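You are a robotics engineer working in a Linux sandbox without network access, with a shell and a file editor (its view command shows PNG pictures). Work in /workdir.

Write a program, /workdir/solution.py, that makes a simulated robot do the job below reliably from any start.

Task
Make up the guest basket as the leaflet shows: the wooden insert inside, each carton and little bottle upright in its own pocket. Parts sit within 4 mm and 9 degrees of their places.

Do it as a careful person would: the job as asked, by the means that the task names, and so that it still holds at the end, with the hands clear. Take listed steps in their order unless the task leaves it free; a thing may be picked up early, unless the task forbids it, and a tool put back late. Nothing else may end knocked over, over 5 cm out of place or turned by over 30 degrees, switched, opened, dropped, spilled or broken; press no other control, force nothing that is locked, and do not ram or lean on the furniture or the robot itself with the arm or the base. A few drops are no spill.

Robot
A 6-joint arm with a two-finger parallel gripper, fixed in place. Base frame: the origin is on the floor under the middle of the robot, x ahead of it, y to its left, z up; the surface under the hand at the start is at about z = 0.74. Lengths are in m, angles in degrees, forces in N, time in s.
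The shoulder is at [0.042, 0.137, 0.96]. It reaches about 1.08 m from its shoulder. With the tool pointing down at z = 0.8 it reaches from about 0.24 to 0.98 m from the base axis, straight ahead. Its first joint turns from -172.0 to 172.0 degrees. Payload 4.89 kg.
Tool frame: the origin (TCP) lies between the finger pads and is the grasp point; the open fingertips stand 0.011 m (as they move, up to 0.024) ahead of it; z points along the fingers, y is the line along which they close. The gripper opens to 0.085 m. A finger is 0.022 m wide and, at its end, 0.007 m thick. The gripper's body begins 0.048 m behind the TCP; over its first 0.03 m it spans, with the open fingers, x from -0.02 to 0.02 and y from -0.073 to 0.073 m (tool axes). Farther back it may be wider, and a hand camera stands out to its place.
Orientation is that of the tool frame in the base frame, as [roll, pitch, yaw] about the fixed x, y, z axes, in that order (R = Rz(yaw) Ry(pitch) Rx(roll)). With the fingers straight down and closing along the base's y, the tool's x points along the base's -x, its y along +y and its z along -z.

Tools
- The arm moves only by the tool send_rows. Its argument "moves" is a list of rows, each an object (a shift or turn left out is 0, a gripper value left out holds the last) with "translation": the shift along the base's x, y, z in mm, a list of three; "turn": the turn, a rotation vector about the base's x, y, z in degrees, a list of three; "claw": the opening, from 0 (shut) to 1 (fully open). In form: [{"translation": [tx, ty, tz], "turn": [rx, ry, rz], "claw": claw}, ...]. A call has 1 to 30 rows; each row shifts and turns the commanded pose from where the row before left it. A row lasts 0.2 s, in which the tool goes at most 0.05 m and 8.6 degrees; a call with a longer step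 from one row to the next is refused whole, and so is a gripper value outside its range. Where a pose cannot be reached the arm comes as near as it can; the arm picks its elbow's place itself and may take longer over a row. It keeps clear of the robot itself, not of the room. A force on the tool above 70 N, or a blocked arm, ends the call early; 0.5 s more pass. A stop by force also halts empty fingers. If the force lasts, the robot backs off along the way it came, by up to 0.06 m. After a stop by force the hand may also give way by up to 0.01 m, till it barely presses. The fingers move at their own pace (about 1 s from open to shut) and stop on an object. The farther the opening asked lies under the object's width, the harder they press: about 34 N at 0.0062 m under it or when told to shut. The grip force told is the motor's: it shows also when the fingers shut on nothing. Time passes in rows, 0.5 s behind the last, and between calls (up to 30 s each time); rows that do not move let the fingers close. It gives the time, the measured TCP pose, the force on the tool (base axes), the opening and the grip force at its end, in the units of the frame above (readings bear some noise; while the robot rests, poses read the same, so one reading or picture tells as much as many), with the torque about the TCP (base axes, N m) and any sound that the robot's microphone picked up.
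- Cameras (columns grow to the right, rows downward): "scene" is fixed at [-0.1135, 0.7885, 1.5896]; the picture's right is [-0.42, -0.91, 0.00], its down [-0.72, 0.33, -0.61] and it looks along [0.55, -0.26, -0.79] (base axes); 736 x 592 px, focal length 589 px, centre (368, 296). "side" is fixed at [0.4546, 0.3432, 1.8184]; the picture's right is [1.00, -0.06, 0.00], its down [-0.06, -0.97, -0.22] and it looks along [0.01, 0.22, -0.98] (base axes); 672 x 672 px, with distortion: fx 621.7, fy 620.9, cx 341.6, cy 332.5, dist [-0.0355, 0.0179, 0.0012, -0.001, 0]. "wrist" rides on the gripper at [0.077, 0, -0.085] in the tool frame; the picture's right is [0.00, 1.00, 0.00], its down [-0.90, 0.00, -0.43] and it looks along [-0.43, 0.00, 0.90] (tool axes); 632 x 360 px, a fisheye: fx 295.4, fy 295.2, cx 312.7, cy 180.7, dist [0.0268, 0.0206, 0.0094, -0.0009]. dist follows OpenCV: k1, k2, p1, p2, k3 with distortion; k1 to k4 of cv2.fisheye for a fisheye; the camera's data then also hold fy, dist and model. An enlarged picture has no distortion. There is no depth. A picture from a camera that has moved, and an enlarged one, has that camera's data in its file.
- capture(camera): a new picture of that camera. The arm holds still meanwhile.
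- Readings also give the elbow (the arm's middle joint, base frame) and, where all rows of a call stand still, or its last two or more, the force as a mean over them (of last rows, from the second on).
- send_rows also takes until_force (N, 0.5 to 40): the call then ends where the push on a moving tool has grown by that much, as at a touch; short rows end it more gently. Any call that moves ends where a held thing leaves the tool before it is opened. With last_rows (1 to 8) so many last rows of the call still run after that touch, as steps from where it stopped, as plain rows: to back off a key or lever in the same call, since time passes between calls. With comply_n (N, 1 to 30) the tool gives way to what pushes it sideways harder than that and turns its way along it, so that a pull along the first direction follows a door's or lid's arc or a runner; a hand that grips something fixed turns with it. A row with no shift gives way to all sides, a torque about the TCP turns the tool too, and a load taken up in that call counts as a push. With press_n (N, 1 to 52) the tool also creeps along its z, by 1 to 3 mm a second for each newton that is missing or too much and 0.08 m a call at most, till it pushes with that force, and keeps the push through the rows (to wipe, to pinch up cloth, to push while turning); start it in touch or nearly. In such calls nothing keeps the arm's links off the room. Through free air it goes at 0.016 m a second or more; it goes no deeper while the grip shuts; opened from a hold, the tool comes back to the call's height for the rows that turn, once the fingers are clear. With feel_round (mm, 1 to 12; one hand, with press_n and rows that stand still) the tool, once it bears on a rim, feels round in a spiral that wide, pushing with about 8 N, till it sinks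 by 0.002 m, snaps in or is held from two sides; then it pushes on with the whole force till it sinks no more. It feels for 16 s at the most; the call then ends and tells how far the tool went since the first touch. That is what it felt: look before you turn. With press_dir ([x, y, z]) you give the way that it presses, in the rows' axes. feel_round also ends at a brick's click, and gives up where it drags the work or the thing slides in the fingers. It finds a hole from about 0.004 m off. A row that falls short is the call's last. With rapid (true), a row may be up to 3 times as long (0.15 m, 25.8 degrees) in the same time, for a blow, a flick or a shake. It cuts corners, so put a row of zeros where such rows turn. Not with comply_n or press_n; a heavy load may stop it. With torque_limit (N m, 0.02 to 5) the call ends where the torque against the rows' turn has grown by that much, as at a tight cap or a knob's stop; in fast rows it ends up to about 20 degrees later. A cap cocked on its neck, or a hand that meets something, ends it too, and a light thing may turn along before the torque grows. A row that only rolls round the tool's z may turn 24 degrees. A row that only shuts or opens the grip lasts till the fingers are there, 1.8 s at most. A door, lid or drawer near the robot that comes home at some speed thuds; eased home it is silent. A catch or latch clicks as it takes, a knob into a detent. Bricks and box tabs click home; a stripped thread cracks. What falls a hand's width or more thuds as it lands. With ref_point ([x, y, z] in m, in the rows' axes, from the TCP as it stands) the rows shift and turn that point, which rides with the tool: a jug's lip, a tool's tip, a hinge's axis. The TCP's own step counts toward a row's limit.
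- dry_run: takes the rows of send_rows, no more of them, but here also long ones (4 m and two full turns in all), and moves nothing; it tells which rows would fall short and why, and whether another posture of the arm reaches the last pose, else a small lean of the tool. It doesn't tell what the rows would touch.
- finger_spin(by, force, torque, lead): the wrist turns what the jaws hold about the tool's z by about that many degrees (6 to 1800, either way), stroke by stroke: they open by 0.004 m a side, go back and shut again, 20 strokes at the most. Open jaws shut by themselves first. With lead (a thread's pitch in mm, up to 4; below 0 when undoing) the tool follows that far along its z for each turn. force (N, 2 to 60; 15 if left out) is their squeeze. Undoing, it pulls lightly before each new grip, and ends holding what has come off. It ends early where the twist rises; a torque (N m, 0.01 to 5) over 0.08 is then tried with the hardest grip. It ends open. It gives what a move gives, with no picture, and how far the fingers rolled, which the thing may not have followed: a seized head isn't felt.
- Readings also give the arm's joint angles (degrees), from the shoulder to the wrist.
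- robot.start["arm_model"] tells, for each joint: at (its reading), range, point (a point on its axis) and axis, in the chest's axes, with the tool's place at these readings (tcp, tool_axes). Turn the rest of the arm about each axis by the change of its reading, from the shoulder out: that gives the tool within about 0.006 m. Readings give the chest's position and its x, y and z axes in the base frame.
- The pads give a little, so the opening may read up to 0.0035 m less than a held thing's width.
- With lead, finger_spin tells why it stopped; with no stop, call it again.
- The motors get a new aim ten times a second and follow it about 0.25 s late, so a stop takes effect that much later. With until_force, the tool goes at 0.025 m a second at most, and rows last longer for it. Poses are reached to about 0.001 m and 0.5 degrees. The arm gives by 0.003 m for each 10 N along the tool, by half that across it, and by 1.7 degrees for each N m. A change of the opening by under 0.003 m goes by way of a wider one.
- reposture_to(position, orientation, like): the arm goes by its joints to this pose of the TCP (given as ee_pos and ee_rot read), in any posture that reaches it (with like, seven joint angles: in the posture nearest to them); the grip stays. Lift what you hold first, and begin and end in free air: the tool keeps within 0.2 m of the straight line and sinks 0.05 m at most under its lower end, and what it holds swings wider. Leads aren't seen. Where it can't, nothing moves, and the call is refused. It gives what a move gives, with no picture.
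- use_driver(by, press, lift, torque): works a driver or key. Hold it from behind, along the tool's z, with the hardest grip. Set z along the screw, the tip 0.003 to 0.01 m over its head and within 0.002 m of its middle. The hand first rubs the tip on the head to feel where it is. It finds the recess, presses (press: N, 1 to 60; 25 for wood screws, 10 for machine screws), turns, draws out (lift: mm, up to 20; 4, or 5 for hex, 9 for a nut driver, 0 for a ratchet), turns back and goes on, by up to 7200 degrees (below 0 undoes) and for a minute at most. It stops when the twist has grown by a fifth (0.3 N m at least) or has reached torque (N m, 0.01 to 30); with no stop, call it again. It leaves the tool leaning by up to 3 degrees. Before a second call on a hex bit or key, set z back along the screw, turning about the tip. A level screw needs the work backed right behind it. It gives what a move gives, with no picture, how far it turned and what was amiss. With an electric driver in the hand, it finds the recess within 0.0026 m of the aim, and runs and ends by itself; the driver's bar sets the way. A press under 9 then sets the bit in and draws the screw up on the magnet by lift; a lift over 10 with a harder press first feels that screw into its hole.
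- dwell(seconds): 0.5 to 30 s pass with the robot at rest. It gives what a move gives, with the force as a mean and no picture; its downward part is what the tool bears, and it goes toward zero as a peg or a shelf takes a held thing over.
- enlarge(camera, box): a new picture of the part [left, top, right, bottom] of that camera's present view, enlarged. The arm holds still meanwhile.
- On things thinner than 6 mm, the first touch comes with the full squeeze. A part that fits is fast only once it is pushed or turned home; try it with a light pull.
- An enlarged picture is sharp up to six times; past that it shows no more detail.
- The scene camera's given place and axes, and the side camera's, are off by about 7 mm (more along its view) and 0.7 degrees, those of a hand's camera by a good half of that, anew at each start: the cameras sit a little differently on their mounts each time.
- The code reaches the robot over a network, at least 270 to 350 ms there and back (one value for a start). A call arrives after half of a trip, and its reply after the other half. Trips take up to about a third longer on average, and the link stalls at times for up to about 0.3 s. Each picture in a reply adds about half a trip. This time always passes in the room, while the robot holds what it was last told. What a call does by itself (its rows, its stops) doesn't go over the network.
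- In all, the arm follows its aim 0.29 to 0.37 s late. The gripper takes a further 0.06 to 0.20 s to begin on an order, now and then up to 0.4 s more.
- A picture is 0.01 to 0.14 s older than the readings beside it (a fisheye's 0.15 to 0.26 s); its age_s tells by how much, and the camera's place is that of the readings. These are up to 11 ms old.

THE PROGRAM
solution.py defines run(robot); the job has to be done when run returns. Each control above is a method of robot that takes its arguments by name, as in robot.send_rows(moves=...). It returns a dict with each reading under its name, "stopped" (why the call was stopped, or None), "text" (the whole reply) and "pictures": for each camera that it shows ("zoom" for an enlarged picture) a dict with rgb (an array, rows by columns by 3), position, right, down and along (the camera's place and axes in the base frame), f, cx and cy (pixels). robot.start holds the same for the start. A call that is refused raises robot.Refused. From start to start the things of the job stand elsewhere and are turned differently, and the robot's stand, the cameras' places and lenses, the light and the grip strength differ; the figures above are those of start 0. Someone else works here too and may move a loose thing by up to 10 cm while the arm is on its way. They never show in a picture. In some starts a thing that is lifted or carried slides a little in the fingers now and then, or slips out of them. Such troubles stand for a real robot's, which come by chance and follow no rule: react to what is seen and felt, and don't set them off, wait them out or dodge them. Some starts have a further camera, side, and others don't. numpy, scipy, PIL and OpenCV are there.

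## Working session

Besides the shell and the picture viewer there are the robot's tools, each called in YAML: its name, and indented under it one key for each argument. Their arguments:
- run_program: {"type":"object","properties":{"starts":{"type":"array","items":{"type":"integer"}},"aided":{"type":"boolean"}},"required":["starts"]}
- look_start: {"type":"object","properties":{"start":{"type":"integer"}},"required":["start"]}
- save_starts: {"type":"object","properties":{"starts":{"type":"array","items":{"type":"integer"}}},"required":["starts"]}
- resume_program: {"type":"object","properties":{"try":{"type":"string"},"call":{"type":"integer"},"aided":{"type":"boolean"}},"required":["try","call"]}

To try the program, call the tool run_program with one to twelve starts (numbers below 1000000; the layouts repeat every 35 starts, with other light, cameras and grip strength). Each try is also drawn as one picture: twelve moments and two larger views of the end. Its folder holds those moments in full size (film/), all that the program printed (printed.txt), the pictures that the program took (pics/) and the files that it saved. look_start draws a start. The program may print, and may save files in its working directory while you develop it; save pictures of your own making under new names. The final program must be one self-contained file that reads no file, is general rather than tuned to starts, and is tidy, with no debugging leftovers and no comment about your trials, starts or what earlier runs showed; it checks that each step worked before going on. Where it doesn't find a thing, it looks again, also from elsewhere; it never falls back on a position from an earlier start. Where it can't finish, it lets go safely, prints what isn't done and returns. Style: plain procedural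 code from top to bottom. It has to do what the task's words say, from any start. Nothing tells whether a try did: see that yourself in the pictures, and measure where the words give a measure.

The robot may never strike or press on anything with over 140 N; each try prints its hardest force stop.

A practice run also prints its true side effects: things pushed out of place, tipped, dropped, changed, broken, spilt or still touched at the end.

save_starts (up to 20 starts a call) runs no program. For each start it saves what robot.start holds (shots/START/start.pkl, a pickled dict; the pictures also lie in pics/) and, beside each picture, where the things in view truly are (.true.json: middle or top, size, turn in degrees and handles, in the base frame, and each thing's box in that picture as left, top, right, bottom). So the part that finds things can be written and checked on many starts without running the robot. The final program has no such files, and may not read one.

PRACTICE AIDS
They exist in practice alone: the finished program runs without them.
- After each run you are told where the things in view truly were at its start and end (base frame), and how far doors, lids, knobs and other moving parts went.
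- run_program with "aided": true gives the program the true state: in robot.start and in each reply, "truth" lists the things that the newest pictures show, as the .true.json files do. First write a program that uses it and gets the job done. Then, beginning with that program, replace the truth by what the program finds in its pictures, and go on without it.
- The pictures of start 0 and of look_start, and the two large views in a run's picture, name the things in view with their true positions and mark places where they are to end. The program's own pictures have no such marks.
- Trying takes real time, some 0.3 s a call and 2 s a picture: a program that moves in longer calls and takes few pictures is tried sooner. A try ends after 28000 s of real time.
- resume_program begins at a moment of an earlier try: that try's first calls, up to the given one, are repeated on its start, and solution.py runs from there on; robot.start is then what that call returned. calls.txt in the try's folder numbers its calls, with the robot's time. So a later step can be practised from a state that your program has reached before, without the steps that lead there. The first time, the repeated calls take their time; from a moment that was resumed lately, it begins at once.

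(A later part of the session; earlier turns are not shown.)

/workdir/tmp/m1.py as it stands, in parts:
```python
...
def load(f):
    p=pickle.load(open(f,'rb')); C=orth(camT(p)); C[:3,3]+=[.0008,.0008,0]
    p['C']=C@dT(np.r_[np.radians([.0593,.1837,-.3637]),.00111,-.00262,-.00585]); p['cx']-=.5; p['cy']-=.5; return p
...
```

```bash
cd /workdir; sed -n 1425,1793p solution.py; cat tmp/measure.py
```

```text
        weighed.clear()
        plan = helps and plan_detour(other, True)
        if plan:
            return plan
    return None


# ---------------------------------------------------------------- looking round

# Where the hand's camera stands to look the table over: swing and reach about the robot, elevation and roll.
SURVEY = [(-30, 560, 74, -50), (-18, 440, 50, 0), (-2, 560, 74, 60),
          (6, 440, 48, 0), (22, 560, 74, -60), (30, 440, 52, 0)]


def ball(centre, radius):
    return centre + radius * np.vstack([np.eye(3), -np.eye(3)])


def both_views(*points):
    return [wrist_view(), scene_view(np.vstack(points))]


def outline(name):
    return ball(middle(name, world[name]), extent(name))


def survey():
    """Pictures from the hand's camera all across what the scene camera looks at; each time from other places."""
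    eye, along = state["mounts"]["scene"][:3, 3], state["mounts"]["scene"][:3, 2]
    centre = heading(eye + along * (TABLE - eye[2]) / along[2] - AXIS) + (0, 14, -14)[state["surveys"] % 3]
    state["surveys"] += 1
    views, order = [], 1 if wrapped(heading(state["tool"][:3, 3] - AXIS) - centre) < 0 else -1
    for swing, out, elevation, roll in SURVEY[::order]:
        place = moved(frame((AXIS[0], 0, TABLE), (0, 0, centre + swing)), (out, 0, 540))
        if travel(aimed(place, centre + swing, elevation, roll=roll)):
            views.append(wrist_view())
    return views


def take_stock():
    """Find all things, and from them the true places of both cameras."""
    overview, views = scene_view(), []
    while not {"basket", "insert"} <= set(world) and state["surveys"] < 3:
        views = views[-6:] + survey()
        for name in ("leaflet", "basket", "insert") if views else ():
            observe(name, views, PLAUSIBLE if name == "insert" else 0.35)
            calibrate(views, THINGS[:2], 5)
    if not views:
        return
    for name in ["leaflet", *THINGS]:
        observe(name, views, PLAUSIBLE)
    calibrate(views, THINGS, 2)
    for name in THINGS:
        observe(name, views, PLAUSIBLE)
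    calibrate_scene(overview)
    if "leaflet" not in world:
        observe("leaflet", views + [overview], PLAUSIBLE)
    state["ground"] = [middle(name, world[name])[:2] for name in THINGS if name in world]


def forget(name):
    if not riders(name):
        lost[name] = middle(name, world.pop(name))


def look_round(place):
    """Pictures of the table round a place, from three sides."""
    points = np.append(place[:2], TABLE + 35) + np.vstack([circle(8) * 110, circle(4) * 50])
    views = look(points, 420, look(points, 420)) + [scene_view(ball(points.mean(axis=0), 190))]
    notice_changes(views)
    return views


def search(name):
    """Look for a missing thing round where it was last, or else round the basket, and then all over the table."""
    place = lost.pop(name, world["basket"][:3, 3] if "basket" in world else None)
    views = [] if place is None else look_round(place)
    if not (views and observe(name, views)):
        views = views + survey() + [scene_view()]
        notice_changes(views)
        observe(name, views, PLAUSIBLE)


def gauge():
    """Measure the insert in the basket from close by and three sides, which also settles both cameras' places."""
    points = moved(world["insert"], np.vstack([circle(8) * 70 + INSERT_TOP * UP, [(-107, 0, 77), (107, 0, 77)]]))
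    views = look(points, 230, look(points, 230, look(points, 230)))
    overview = scene_view(points)
    if views and observe("insert", views):
        calibrate(views, ["insert"], 3, 2 * state["doubts"]["wrist"])
        calibrate([overview], ["insert"], 2, SCENE_PLAY)
    observe("basket", views + [overview])


def inspect():
    """Look into the basket from two sides, and measure everything in it anew."""
    if not {"basket", "insert"} <= set(world):
        return
    points = np.array([middle(name, home(name)) + 12 * UP for name in POCKETS] +
                      [moved(home(name), (0, 0, CARTONS[name][3])) for name in CARTONS])
    views = look(points, 430, look(points, 430))
    views.append(scene_view(np.vstack([points, outline("insert")])))
    for name in THINGS:
        if name in world and not observe(name, views):
            forget(name)


# ---------------------------------------------------------------- taking and putting

# The aim of each try at a place: along the finger pads, where a held thing's foot is least certain, and across them.
NUDGES = np.array([(0, 0), (0, 0), (1.3, 0), (-1.3, 0), (0, 1), (0, -1)])


def in_place(name):
    """Whether a thing was last seen in its place, with a little of the allowance to spare."""
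    if not {name, "basket", "insert"} <= set(world):
        return False
    pose, goal = world[name], home(name)
    if name == "insert":
        turn = min(size(turn_between(pose, goal @ spin)) for spin in symmetries("basket"))
        allowed = (3.8, 8) if riders(name) else (2.2, 4)  # empty, it is easily put right
        return bool(np.less((size((pose - goal)[:3, 3]), turn), allowed).all())
    return bool(np.less(mismatch(name, pose, goal), (3.6, 7.5)).all())


def way_out(back):
    """The first stretch with a thing just taken off the table: the given one, unless it would catch under another."""
    points, margins = moving_points(state["tool"])

    def room(by):
        shifts = np.vstack([by / 2, by + np.outer((0, 15, 30, 45, 60), UP)])
        return min(1, gap((points + shifts[:, None]).reshape(-1, 3), np.tile(margins, len(shifts))))

    aside = [by for by in circle(12) * 28 + 10 * UP if reachable(shifted(state["tool"], by + 60 * UP), slack=2)]
    return max([back, *aside], key=room)


def take(plan):
    """Look at a thing from above and again from close by, then grip it. True if it is in the hand."""
    name, width, planned = plan["name"], plan["width"], world[plan["name"]]
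    placed = in_place(name)
    if not travel(raised(shifted(plan["tool"], plan["back"]), 100 if is_long(name) else 65), plan["opening"]):
        failures.append(plan["tool"])
        return False
    for close in (False, True):
        views = both_views(outline(name))
        if not observe(name, views):
            forget(name)
            return False
        if not close and notice_changes(views, skip=(name,)):
            return False
        tool = world[name] @ plan["grasp"]
        shift, turn = size(middle(name, world[name]) - middle(name, planned)), size(turn_between(world[name], planned))
        fit = hand_fit(name, world[name], tool, width, (plan["opening"] - width,), slack=0.6)
        if fit is None or shift > 8 or turn > 8 or in_place(name) != placed:
            return False
        over = shifted(tool, fit["back"])
        free = follow([[over], [tool]], step=5, until_force=6) if close else feel(over, 6, step=10)
        if not free:
            break
    if free:
        set_fingers(0)
        if -4.5 < state["opening"] - width < 2:
            inside = name in riders("basket")
            lost.update({rider: middle(rider, world.pop(rider)) for rider in riders(name)})
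            grip = squared(name, inverse(state["tool"]) @ world.pop(name))
            state.update(held=name, grip=grip, grips=[grip], width=width)
            withdraw(fit["back"] if inside else way_out(fit["back"]))
            return state["held"] is not None
        set_fingers(plan["opening"])
    withdraw(fit["back"])
    failures.append(tool)
    forget(name)
    return False


def show_held():
    """Hold the thing where the scene camera sees it from the side, and measure there how it sits in the fingers."""
    name, now, options = state["held"], state["tool"], []
    here = middle(name, now @ state["grip"])
    for spot, turn in product(free_spots(name, here), range(0, 360, 30)):
        tool = frame(spot, (0, 0, turn)) @ frame(-here) @ now
        tool = raised(tool, CARRY + 10 - load_at(tool)[:, 2].min())
        if reachable(tool) and underside(tool) > CARRY - 20 and gap(*moving_points(tool)) > 15:
            shown = in_sight(preview("scene", tool), load_at(tool), skip=(name,)).mean()
            side_on = abs(unit((state["mounts"]["scene"] - tool)[:3, 3]) @ tool[:3, 1])
            effort = np.abs(joints(tool) - joints(now)).max() / 600
            options.append((effort - shown * (0.6 + side_on), len(options), tool))
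    for _, _, tool in sorted(options)[:4]:
        if state["held"] and travel(tool) and state["held"]:
            observe_grip(both_views(load_at(tool)), True)
            state["grips"] = state["grips"][-1:]
            return


def measure_held(base, missed, doubtful):
    """Look at the held thing, and at what it is to go into; at that from elsewhere too if it is in doubt.

    False if the thing may have slid and only the hand's camera sees it, which can't well tell how far.
    """
    name, points = state["held"], load_at(state["tool"])
    views = both_views(points, *([outline(base)] if base else []))
    shown = in_sight(views[1], points, skip=(name,)).mean() > SHOWN
    steady = observe_grip(views, missed)
    if not steady:
        read(state["robot"].dwell(seconds=0.5))  # a fresh reading tells whether it is still in the hand
    if base and state["held"]:
        if missed and base == "insert":
            observe("basket", views)
        hidden = tracked(base, world[base], views)["share"] < SHOWN
        if hidden:
            basket = tracked("basket", world["basket"], views)
            doubtful |= basket["rating"] < PLAUSIBLE or mismatch("basket", basket["pose"], world["basket"])[0] > 4
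        if doubtful and hidden or not observe(base, views):
            observe(base, look_round(middle(base, world[base])))
    return shown or steady and not missed


def lower(goals, base, mouth):
    """Bring the held thing over a goal and down till it stands there, looking after each move.

    Goals gives the goals as they are now; the mouth is the height over them at which the thing may first touch.
    Gives the hand's fit at the goal, or None if the thing didn't get there.
    """
    misses, shows, entry = 0, 0, mouth + 7
    for turn in range(4 * len(NUDGES)):
        place = state["held"] and plan_place(goals())
        if not place:
            return None
        tool, foot, pose = place["tool"], state["grip"][:3, 3], state["tool"] @ state["grip"]
        height = (pose - place["pose"])[2, 3]
        off = max(size((pose - place["pose"])[:2, 3]), size(turn_between(state["tool"], tool)))
        if not turn or off > 3.5:
            free = travel(raised(tool, CARRY - place["pose"][2, 3]))
        elif height > entry + 8:
            follow([[raised(tool, height)]], step=20)
            free = feel(raised(tool, entry), 4)
        else:
            if size(turn_between(state["tool"], tool)) > 0.8:
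                follow([[raised(tool, entry)]], step=20)
            # The hand keeps its turn from here on, so that the thing's foot goes just where it is sent.
            along = unit(np.cross(tool[:3, 1], UP))
            goal = place["pose"][:3, 3] + NUDGES[misses] @ [along, np.cross(along, UP)]
            down = shifted(state["aim"], goal - state["tool"][:3, :3] @ foot - state["aim"][:3, 3])
            follow([[raised(down, entry)]], step=20)
            touched = not feel(raised(down, -3.5), 4, step=3 if base == "insert" else 5)
            short = moved(state["tool"], foot)[2] - goal[2]
            if state["held"] and short < 6 and (touched or not base):
                return place
            free = False
        if not state["held"]:
            return None
        if not free:
            misses += 1
            withdraw(entry * UP)
        if misses == len(NUDGES) or not state["held"]:
            failures.append(tool)
            return None
        if not measure_held(base, not free, not free and misses == 2) and state["held"] and shows < misses + 2:
            shows += 1
            show_held()
    return None


def let_go(place):
    """Open the hand, draw it back and see where the thing stands."""
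    name, state["held"] = state["held"], None
    world[name] = place["pose"]
    set_fingers(place["opening"])
    withdraw(place["back"])
    travel(raised(state["aim"], 70))
    views = both_views(outline(name))
    if is_seated(name, world[name]):
        observe("insert", views)
    if not observe(name, views):
        forget(name)


def set_aside(stop):
    """Set the held thing down on the table: at the given stop, if any, or else at a free spot."""
    name = state["held"]
    here = middle(name, state["tool"] @ state["grip"])
    for spot in [None] * (stop is not None) + free_spots(name, here):
        if not state["held"]:
            return
        weighed.clear()
        poses = [stop] if spot is None else stops(name, spot)
        place = plan_place(leading_to(name, home_goals(name), poses) + [(2 * FAIR_MOVE, pose) for pose in poses])
        place = place and lower(lambda chosen=place["goal"]: [(0, chosen)], None, 3.0)
        if place:
            let_go(place)
    if state["held"]:
        for spot in free_spots(name, here):
            if travel(shifted(state["tool"], (spot - middle(name, state["tool"] @ state["grip"])) * (1, 1, 0))):
                break
        feel(raised(state["tool"], TABLE - 15 - underside(state["tool"])), 4)
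        lost[name], state["held"] = state["tool"][:3, 3], None
        set_fingers(state["width"] + 8)
        withdraw(60 * UP)


def put(plan):
    """Put the held thing in its place or, if that isn't planned or fails, on the table."""
    name = plan["name"]
    base, mouth = ("basket", 62.0) if name == "insert" else ("insert", INSERT_TOP - POCKET_FLOOR)
    place = plan["homeward"] and lower(lambda: home_goals(name), base, mouth)
    if place:
        let_go(place)
    elif state["held"]:
        set_aside(None if plan["homeward"] else plan["goal"])
        if plan["homeward"] and name != "insert":
            inspect()


# ---------------------------------------------------------------- the job

MOST_TRIES = 14  # for each thing


def next_thing(tries):
    """The thing to see to next and whether its step is due; None when nothing more can be done."""
    step = next((step for step in STEPS if not all(map(in_place, step))), [])
    due = [name for name in step if not in_place(name)]
    missing = [name for name in THINGS if name not in world and (name in lost or name in THINGS[:2] + due)]
    strays = [name for name in POCKETS if name in riders("basket") and not in_place(name)]
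    if any(tries[name] >= MOST_TRIES and name not in world for name in THINGS[:2]):
        return None
    waiting = [name for name in missing + strays + sorted(due, key=lambda name: name != state["last"])
               if tries[name] < MOST_TRIES]
    return (waiting[0], waiting[0] in due) if waiting else None


def work(tries):
    """Go through the leaflet's steps in their order, finding again what was dropped or moved."""
    while chosen := next_thing(tries):
        name, due = chosen
        state["last"], settled = name, in_place("insert")
        if name not in world:
            search(name)
            tries[name] += 0.5 if name in world else MOST_TRIES / 4
        elif not (plan := plan_next(name, due) or plan_clearing(name, due)):
            forget(name)
            tries[name] += MOST_TRIES / 4
        elif take(plan):
            put(plan)
            tries[name] += 1
        else:
            tries[name] += 0.5
        if in_place("insert") and not settled:
            gauge()
        elif settled and not in_place("insert"):
            inspect()


def run(robot):
    """Find everything, then work and check until the basket is made up or nothing more can be done."""
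    pictures = robot.start["pictures"]
    state.update(robot=robot, held=None, last=None, surveys=0, doubts={}, casts={"wrist": [], "scene": []})
    read(robot.start)
    state.update(aim=state["tool"], arrivals=5)
    mount = inverse(state["tool"]) @ given_pose(pictures["wrist"])
    state["mounts"] = {"wrist": shifted(mount, MOUNT[:3, 3] - mount[:3, 3]), "scene": given_pose(pictures["scene"])}
    take_stock()
    tries = dict.fromkeys(THINGS, 0)
    while "ground" in state and next_thing(tries):
        work(tries)
        inspect()
    undone = [name for name in sum(STEPS, []) if not in_place(name)]
    print("Not in place: " + ", ".join(undone) if undone else "The guest basket is made up.")
# rows: start; basket x y yaw; insert x y z yaw; soap, cap, dental, comb (x y z yaw); 4 bottles (x y z)
import sys,numpy as np
P=[(-41,12,775),(41,12,785),(-22.5,48,845),(20.5,48,845),(-47,-24,776),(-16,-48,776),(16,-48,776),(47,-24,776)]
w=lambda a:abs((a+90)%180-90)
for l in sys.stdin:
    v=[float(x) for x in l.replace(';',' ').split()]
    if not v: continue
    s,b,i,r=int(v[0]),v[1:4],v[4:8],v[8:]; assert len(r)==28,(s,len(r))
    parts=[r[4*k:4*k+4] for k in range(4)]+[r[16+3*k:19+3*k] for k in range(4)]
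    def errs(o,yaw):
        c,sn=np.cos(np.radians(yaw)),np.sin(np.radians(yaw))
        return [np.linalg.norm(np.array(p[:3])-(o[0]+c*x-sn*y,o[1]+sn*x+c*y,z)) for p,(x,y,z) in zip(parts,P)]
    by=b[2] if abs((b[2]-i[3]+180)%360-180)<90 else b[2]+180
    print(s,'insert %.1f mm %.0f deg | parts vs insert %.1f mm %.0f deg | vs basket %.1f mm'%(np.linalg.norm(np.array(i[:3])-(b[0],b[1],778)),w(i[3]-b[2]),max(errs(i,i[3])),max(w(p[3]-i[3]) for p in parts[:4]),max(errs(b,by))))
```

```bash
cd /workdir && python3 tmp/measure.py <<'E'
1048 573 561 -41; 574 562 778 -41; 551 597 775 139; 612 544 785 139; 589 614 845 -41; 621 585 845 -41; 523 575 776; 530 536 776; 555 516 776; 593 513 776
1049 540 534 -46; 540 534 778 -46; 521 572 775 134; 578 513 785 -46; 559 584 845 -46; 589 553 845 -44; 490 551 776; 495 512 776; 517 490 776; 555 484 776
1050 331 509 42; 330 508 778 42; 291 490 775 42; 352 545 785 -138; 280 529 845 -138; 312 557 845 -139; 311 459 776; 349 462 776; 373 483 776; 381 522 776
1051 471 601 -42; 471 601 778 -42; 449 638 775 138; 509 582 785 -42; 486 652 845 -42; 518 624 845 -42; 420 615 776; 427 576 776; 451 555 776; 490 552 776
1052 559 612 -42; 559 612 778 -41; 536 648 775 -41; 598 594 785 139; 573 663 845 -42; 605 635 845 -41; 507 625 776; 515 586 776; 539 565 776; 578 564 776
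1053 528 563 -26; 528 563 778 -27; 497 591 775 153; 570 554 785 -27; 530 616 845 -27; 568 597 845 -27; 476 562 776; 492 527 776; 521 513 776; 560 520 776
1054 304 547 138; 305 548 778 -42; 283 584 775 -42; 344 530 785 -42; 319 598 845 -42; 352 570 845 -42; 254 560 776; 261 523 776; 285 501 776; 323 499 776
1055 600 622 119; 600 622 778 -62; 592 664 775 118; 630 591 785 -62; 632 664 845 -62; 651 627 845 -62; 558 653 776; 551 614 776; 566 585 776; 602 569 776
1056 506 501 -49; 507 500 778 -49; 490 539 775 131; 544 477 785 -49; 529 549 845 -48; 556 516 845 -49; 459 518 776; 461 481 776; 483 456 776; 521 448 776
1057 592 501 -46; 592 501 778 -46; 572 539 775 134; 629 479 785 -46; 611 550 845 -46; 640 519 845 -45; 542 518 776; 546 480 776; 569 457 776; 607 450 776
1058 538 474 -34; 538 473 778 -34; 511 505 775 146; 579 460 785 146; 547 524 845 -34; 582 500 845 -34; 486 479 776; 498 442 776; 524 423 776; 564 427 776
1059 492 560 -42; 492 560 778 -42; 470 596 775 138; 531 541 785 -42; 507 611 845 -42; 539 582 845 -42; 441 574 776; 448 535 776; 471 514 776; 511 511 776
E
ls runs/040_start1056 ; head -20 runs/040_start1056/calls.txt; cat runs/040_start1056/printed.txt; cat tmp/pics.py; cat tmp/digest.sh
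```

```text
1048 insert 1.4 mm 0 deg | parts vs insert 1.1 mm 0 deg | vs basket 2.5 mm
1049 insert 0.0 mm 0 deg | parts vs insert 0.9 mm 2 deg | vs basket 0.9 mm
1050 insert 1.4 mm 0 deg | parts vs insert 1.3 mm 1 deg | vs basket 2.5 mm
1051 insert 0.0 mm 0 deg | parts vs insert 1.1 mm 0 deg | vs basket 1.1 mm
1052 insert 0.0 mm 1 deg | parts vs insert 1.2 mm 1 deg | vs basket 1.7 mm
1053 insert 0.0 mm 1 deg | parts vs insert 1.3 mm 0 deg | vs basket 1.8 mm
1054 insert 1.4 mm 0 deg | parts vs insert 1.6 mm 0 deg | vs basket 2.1 mm
1055 insert 0.0 mm 1 deg | parts vs insert 1.5 mm 0 deg | vs basket 2.3 mm
1056 insert 1.4 mm 0 deg | parts vs insert 2.0 mm 1 deg | vs basket 3.4 mm
1057 insert 0.0 mm 0 deg | parts vs insert 1.0 mm 1 deg | vs basket 1.0 mm
1058 insert 1.0 mm 0 deg | parts vs insert 1.6 mm 0 deg | vs basket 2.5 mm
1059 insert 0.0 mm 0 deg | parts vs insert 0.9 mm 0 deg | vs basket 0.9 mm
calls.txt
film
film.png
pics
printed.txt
solution.py
1 0.2 s enlarge
2 4.1 s send_rows
3 4.4 s enlarge
4 7.9 s send_rows
5 8.2 s enlarge
6 12.2 s send_rows
7 12.5 s enlarge
8 16.4 s send_rows
9 16.7 s enlarge
10 19.9 s send_rows
11 20.2 s enlarge
12 23.2 s send_rows
13 23.6 s enlarge
14 47.2 s send_rows
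15 47.5 s enlarge
16 48.0 s enlarge
17 52.5 s send_rows
18 52.8 s enlarge
19 53.3 s enlarge
20 56.5 s send_rows
The guest basket is made up.
import cv2,numpy as np,glob,sys,json
run,a,b,step=sys.argv[1],*map(int,sys.argv[2:5])
fs=sorted(glob.glob(f'runs/{run}/pics/*_zoom.png'),key=lambda f:int(f.split('/')[-1].split('_')[0]))
print(len(fs))
ims=[cv2.putText(cv2.resize(cv2.imread(f),(300,300),interpolation=cv2.INTER_AREA),'%d %s'%(i,f.split('/')[-1].split('_')[0]),(5,20),0,0.6,(0,0,255),2) for i,f in list(enumerate(fs))[a:b:step]]
while len(ims)%5: ims.append(ims[0]*0)
cv2.imwrite('tmp/a.jpg',np.vstack([np.hstack(ims[i:i+5]) for i in range(0,len(ims),5)]))
#!/bin/bash
for r in "$@"; do echo "== $r $(grep -h gauge runs/$r/log.txt | grep -v observe | head -1 | cut -d']' -f2- | sed 's/  */ /g' | cut -c1-50) misses: $(awk '/ plan [a-z]/{n=$0; sub(/.*plan /,"",n); n=substr(n,1,4)} / down /{if($0 !~ /True/ || $(NF-1)+0>3 || $(NF-2)+0>3) printf "%s ", n}' runs/$r/log.txt)"; grep -E '!!|<<<<<|STOP|HEARD|NONE|False opening|<search|<notice|Error' runs/$r/log.txt | grep -v 'take_stock' | grep -v 'STOP the push' | grep -v 'MOVED comb \[ *-\?[0-4]\. *-\?[0-4]\. ' | grep -v 'HEARD thud' | grep -v 'STOP stopped in row.*left the tool' | grep -v 'TRAVEL failed in lower' | sed 's/  */ /g' | cut -c1-140; done
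```

View /workdir/runs/040_start1056/film.png

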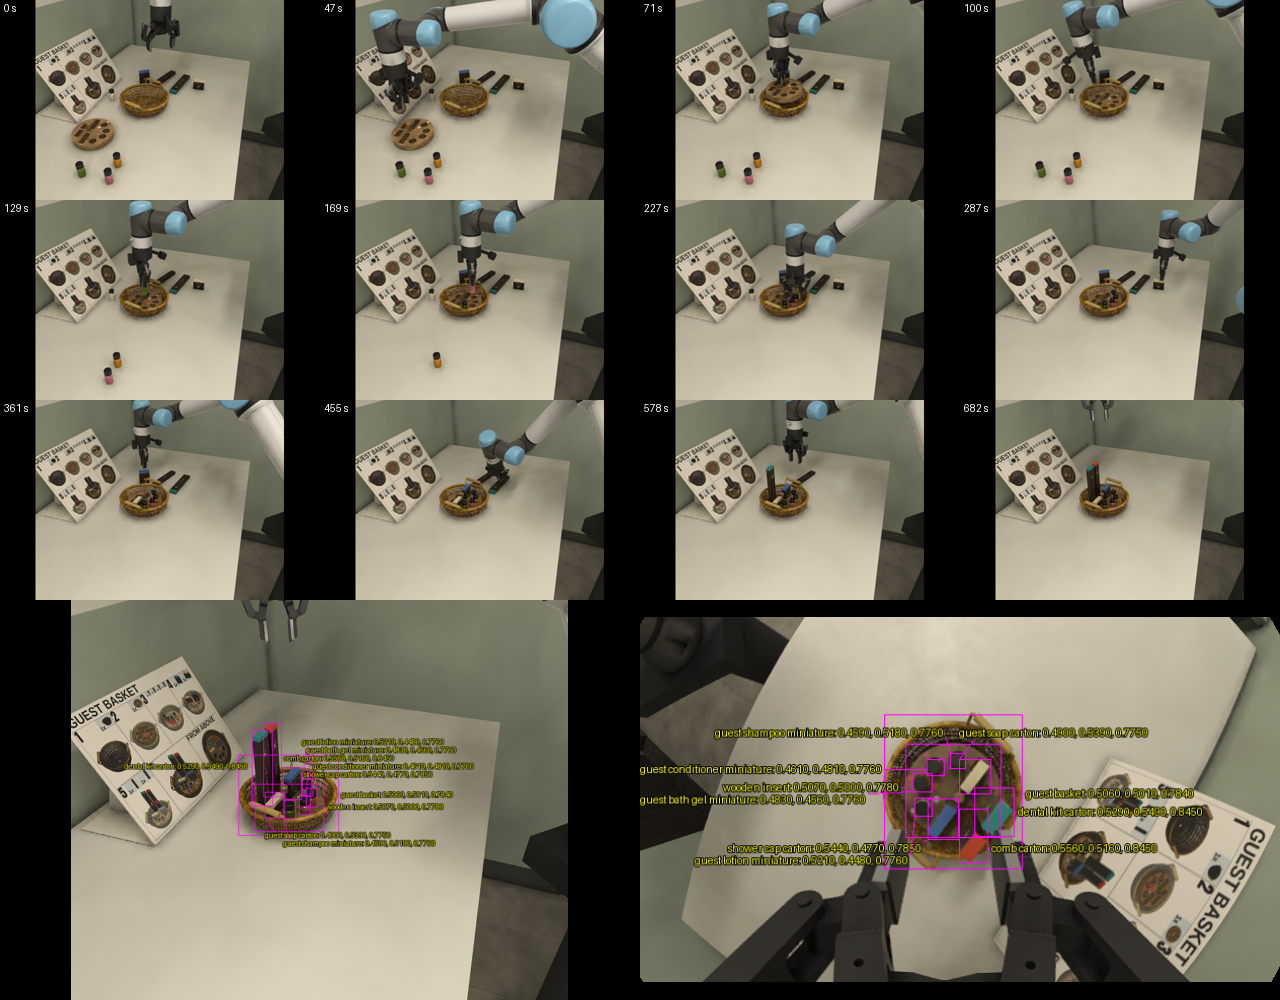

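```bash
cd /workdir && for r in runs/040_*; do echo "$r $(wc -l < $r/calls.txt) dwell:$(grep -c dwell $r/calls.txt) pics:$(ls $r/pics/*.png | wc -l)"; done; ls runs/040_start1056/pics | head -8; cat runs/040_start1056/pics/$(ls runs/040_start1056/pics | grep json | sed -n 10p); awk '{print $4,$5,$6,$7,$8}' runs/040_*/calls.txt | sort | uniq -c
```

```text
runs/040_start1048 291 dwell:0 pics:133
runs/040_start1049 233 dwell:0 pics:107
runs/040_start1050 301 dwell:6 pics:139
runs/040_start1051 260 dwell:1 pics:119
runs/040_start1052 236 dwell:1 pics:109
runs/040_start1053 275 dwell:5 pics:128
runs/040_start1054 232 dwell:0 pics:107
runs/040_start1055 243 dwell:1 pics:113
runs/040_start1056 315 dwell:1 pics:145
runs/040_start1057 267 dwell:1 pics:123
runs/040_start1058 252 dwell:2 pics:116
runs/040_start1059 252 dwell:2 pics:116
000_scene.json
000_scene.png
000_side.json
000_side.png
000_wrist.json
000_wrist.png
001_zoom.json
001_zoom.png
{"position": [0.6093, 0.1149, 1.278], "right": [-0.8527, 0.4768, -0.2139], "down": [0.447, 0.8775, 0.174], "along": [0.2707, 0.0527, -0.9612], "f": 402.1, "cx": 308.5, "cy": 317.5, "age_s": 0.193}     20 dwell    
   1419 enlarge    
   1718 send_rows    
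```

```bash
cd /workdir && cat > tmp/sheet.py <<'E'
# contact sheet of the enlarged scene-camera pictures of a run
import cv2,numpy as np,glob,sys,json
run,out=sys.argv[1],sys.argv[2]
sc=np.array(json.load(open(f'runs/{run}/pics/000_scene.json'))['position'])
fs=sorted(glob.glob(f'runs/{run}/pics/*_zoom.png'),key=lambda f:int(f.split('/')[-1].split('_')[0]))
fs=[f for f in fs if np.linalg.norm(np.array(json.load(open(f[:-3]+'json'))['position'])-sc)<0.02]
print(run,len(fs))
S=180
ims=[cv2.putText(cv2.resize(cv2.imread(f),(S,S),interpolation=cv2.INTER_AREA),f.split('/')[-1].split('_')[0],(3,16),0,0.5,(0,0,255),2) for f in fs]
while len(ims)%9: ims.append(ims[0]*0)
cv2.imwrite(out,np.vstack([np.hstack(ims[i:i+9]) for i in range(0,len(ims),9)]))
E
python3 tmp/sheet.py 040_start1056 tmp/s1.jpg; python3 tmp/sheet.py 040_start1050 tmp/s2.jpg; python3 tmp/sheet.py 040_start1048 tmp/s3.jpg; python3 tmp/sheet.py 040_start1053 tmp/s4.jpg
```

```text
040_start1056 65
040_start1050 64
040_start1048 61
040_start1053 58
```

View /workdir/tmp/s1.jpg

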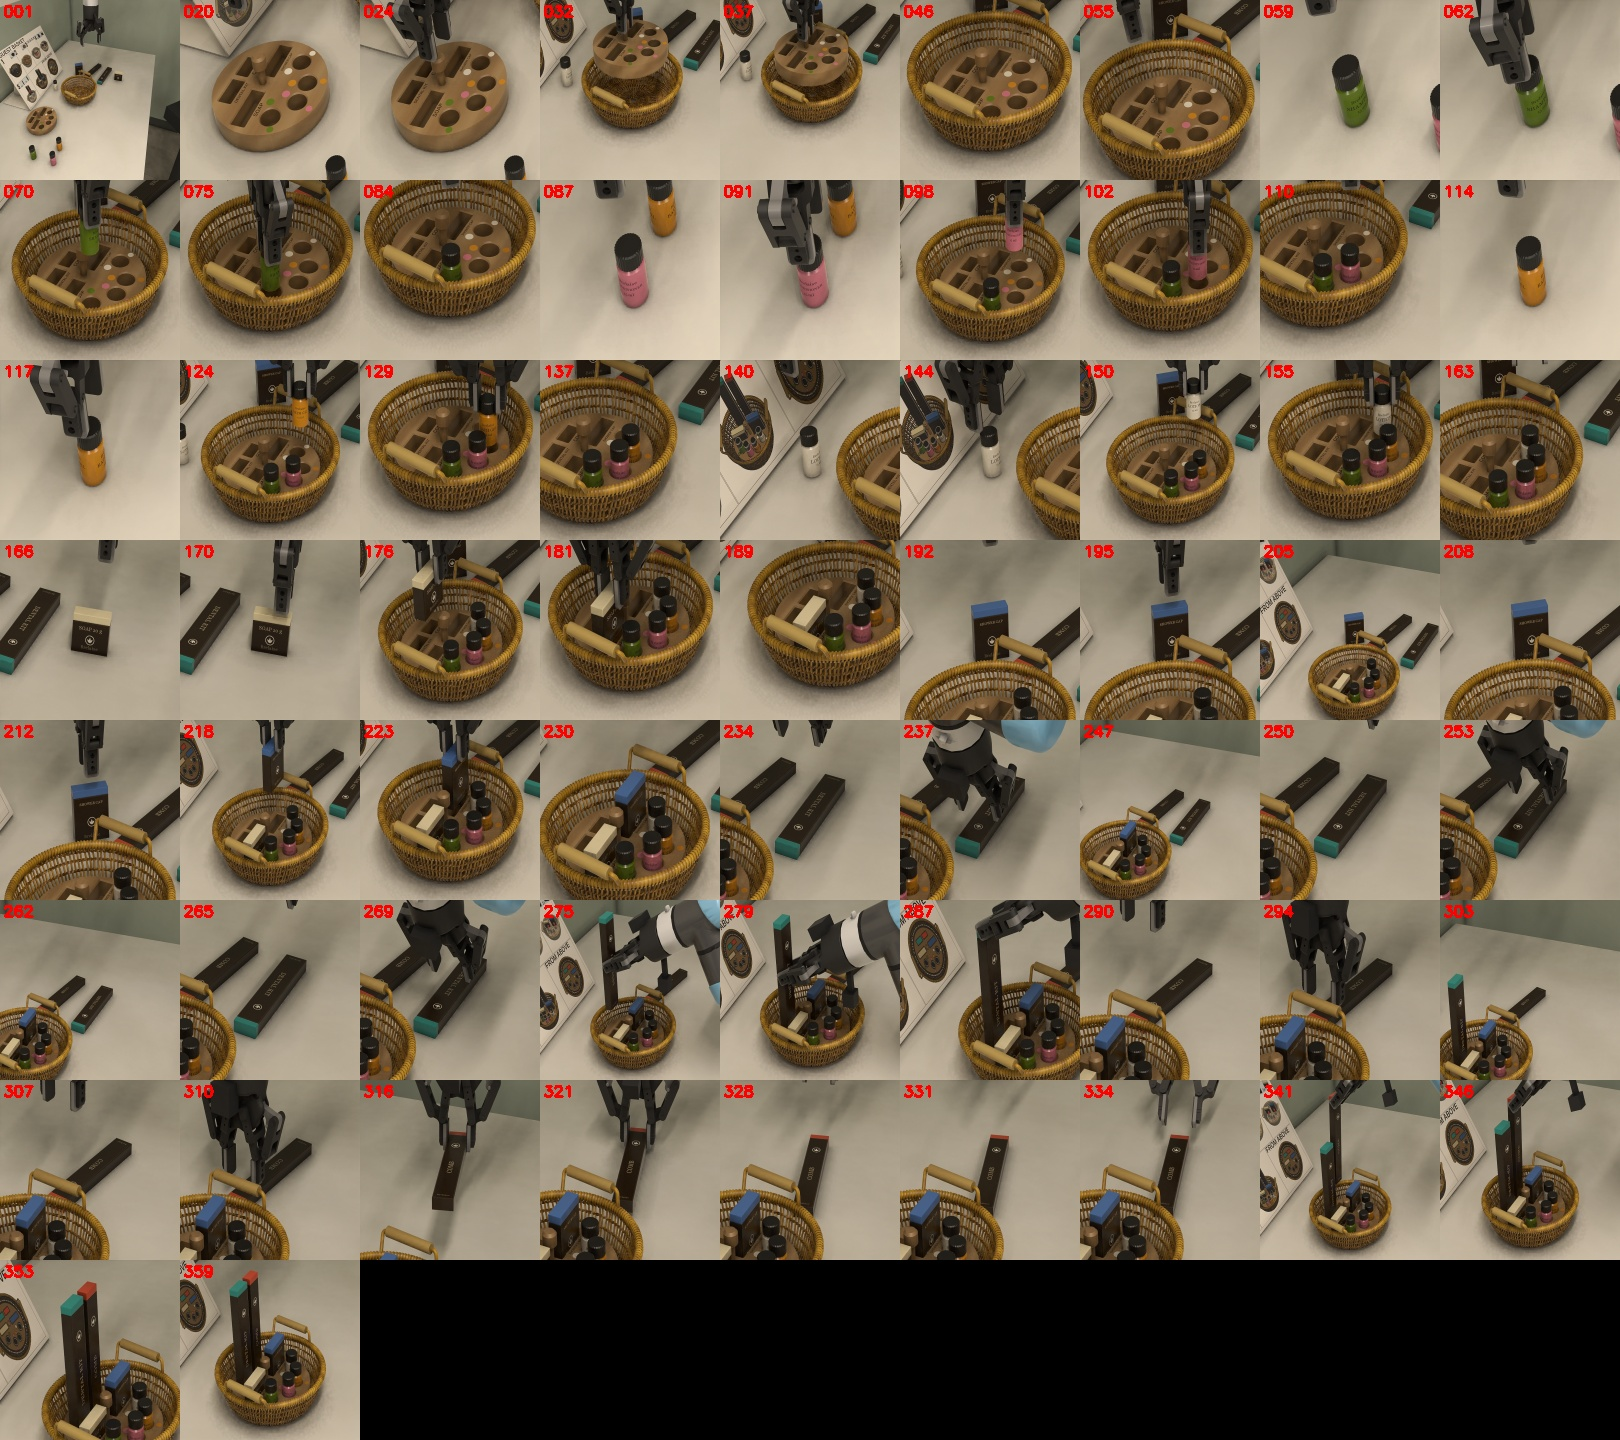

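View /workdir/tmp/s2.jpg

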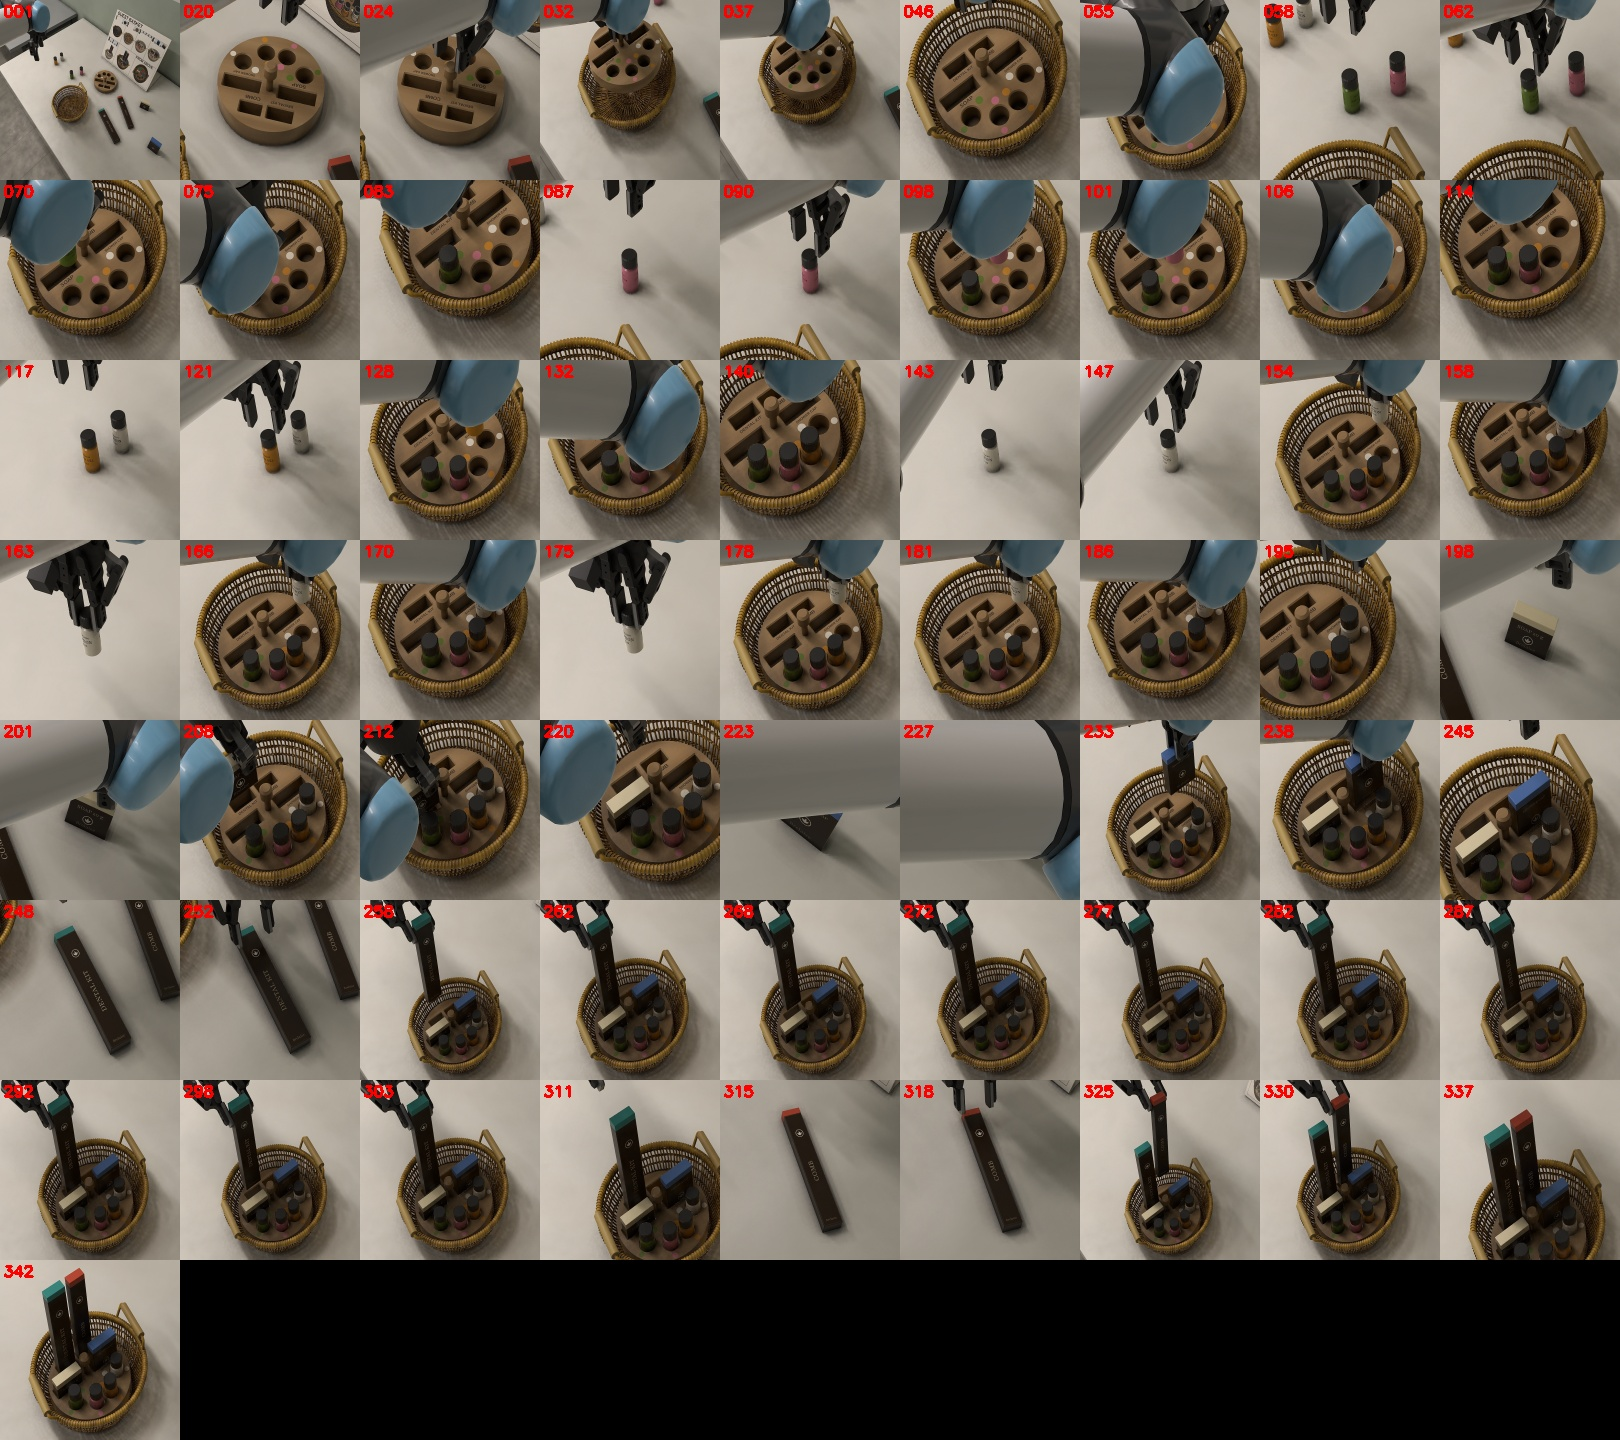

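```bash
cd /workdir && cat > tmp/pick.py <<'E'
import cv2,numpy as np,glob,sys
run,a,b,out=sys.argv[1],int(sys.argv[2]),int(sys.argv[3]),sys.argv[4]
fs=sorted(glob.glob(f'runs/{run}/pics/*_zoom.png'),key=lambda f:int(f.split('/')[-1].split('_')[0]))
fs=[f for f in fs if a<=int(f.split('/')[-1].split('_')[0])<=b]
ims=[cv2.putText(cv2.resize(cv2.imread(f),(300,300),interpolation=cv2.INTER_AREA),f.split('/')[-1].split('_')[0],(5,20),0,0.6,(0,0,255),2) for f in fs]
while len(ims)%6: ims.append(ims[0]*0)
cv2.imwrite(out,np.vstack([np.hstack(ims[i:i+6]) for i in range(0,len(ims),6)]))
E
python3 tmp/pick.py 040_start1050 255 312 tmp/a.jpg; sed -n 218,280p runs/040_start1050/calls.txt | tr '\n' ';'; echo; sed -n 165,235p runs/040_start1056/calls.txt | tr '\n' ';'
```

```text
218 432.9 s send_rows;219 435.0 s send_rows;220 442.1 s send_rows;221 442.5 s enlarge;222 443.0 s enlarge;223 445.2 s send_rows;224 449.2 s send_rows;225 449.6 s enlarge;226 450.1 s enlarge;227 452.4 s send_rows;228 454.6 s send_rows;229 456.6 s send_rows;230 456.9 s enlarge;231 457.5 s enlarge;232 460.3 s send_rows;233 462.6 s send_rows;234 462.9 s enlarge;235 463.5 s enlarge;236 465.8 s send_rows;237 467.8 s send_rows;238 469.8 s send_rows;239 470.2 s enlarge;240 470.7 s enlarge;241 473.3 s send_rows;242 475.9 s send_rows;243 476.2 s enlarge;244 476.8 s enlarge;245 479.1 s send_rows;246 481.2 s send_rows;247 483.2 s send_rows;248 483.6 s enlarge;249 484.1 s enlarge;250 486.6 s dwell;251 488.7 s send_rows;252 491.1 s send_rows;253 491.4 s enlarge;254 492.0 s enlarge;255 494.4 s dwell;256 496.3 s send_rows;257 498.4 s send_rows;258 500.4 s send_rows;259 500.8 s enlarge;260 501.3 s enlarge;261 505.0 s send_rows;262 507.2 s send_rows;263 507.6 s enlarge;264 508.1 s enlarge;265 510.3 s dwell;266 512.3 s send_rows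;267 516.0 s send_rows;268 517.6 s send_rows;269 519.7 s send_rows;270 521.5 s send_rows;271 521.9 s enlarge;272 522.4 s enlarge;273 532.5 s send_rows;274 532.9 s enlarge;275 533.4 s enlarge;276 539.4 s send_rows;277 539.7 s enlarge;278 540.3 s enlarge;279 543.5 s send_rows;280 545.1 s send_rows;
165 335.4 s send_rows;166 337.1 s send_rows;167 339.2 s send_rows;168 342.2 s send_rows;169 344.8 s send_rows;170 345.1 s enlarge;171 349.4 s send_rows;172 349.7 s enlarge;173 350.2 s enlarge;174 355.9 s send_rows;175 356.1 s enlarge;176 356.6 s enlarge;177 361.3 s send_rows;178 361.6 s enlarge;179 362.1 s enlarge;180 365.2 s send_rows;181 367.0 s send_rows;182 369.1 s send_rows;183 375.0 s send_rows;184 375.4 s enlarge;185 375.9 s enlarge;186 378.4 s send_rows;187 382.3 s send_rows;188 382.6 s enlarge;189 383.1 s enlarge;190 385.6 s send_rows;191 388.9 s send_rows;192 391.0 s send_rows;193 393.0 s send_rows;194 394.9 s send_rows;195 395.2 s enlarge;196 395.7 s enlarge;197 405.0 s send_rows;198 405.2 s enlarge;199 405.7 s enlarge;200 411.5 s send_rows;201 411.8 s enlarge;202 412.4 s enlarge;203 415.4 s send_rows;204 417.2 s send_rows;205 419.3 s send_rows;206 422.6 s send_rows;207 425.2 s send_rows;208 425.6 s enlarge;209 429.9 s send_rows;210 430.2 s enlarge;211 430.8 s enlarge;212 439.3 s send_rows;213 439.6 s enlarge;214 440.2 s enlarge;215 446.0 s send_rows;216 446.3 s enlarge;217 446.8 s enlarge;218 449.8 s send_rows;219 452.3 s send_rows;220 455.2 s send_rows;221 460.5 s send_rows;222 460.9 s enlarge;223 465.2 s send_rows;224 465.6 s enlarge;225 466.1 s enlarge;226 477.5 s send_rows;227 477.9 s enlarge;228 478.4 s enlarge;229 484.2 s send_rows;230 484.5 s enlarge;231 485.0 s enlarge;232 488.1 s send_rows;233 490.4 s send_rows;234 492.4 s send_rows;235 498.3 s send_rows;
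```

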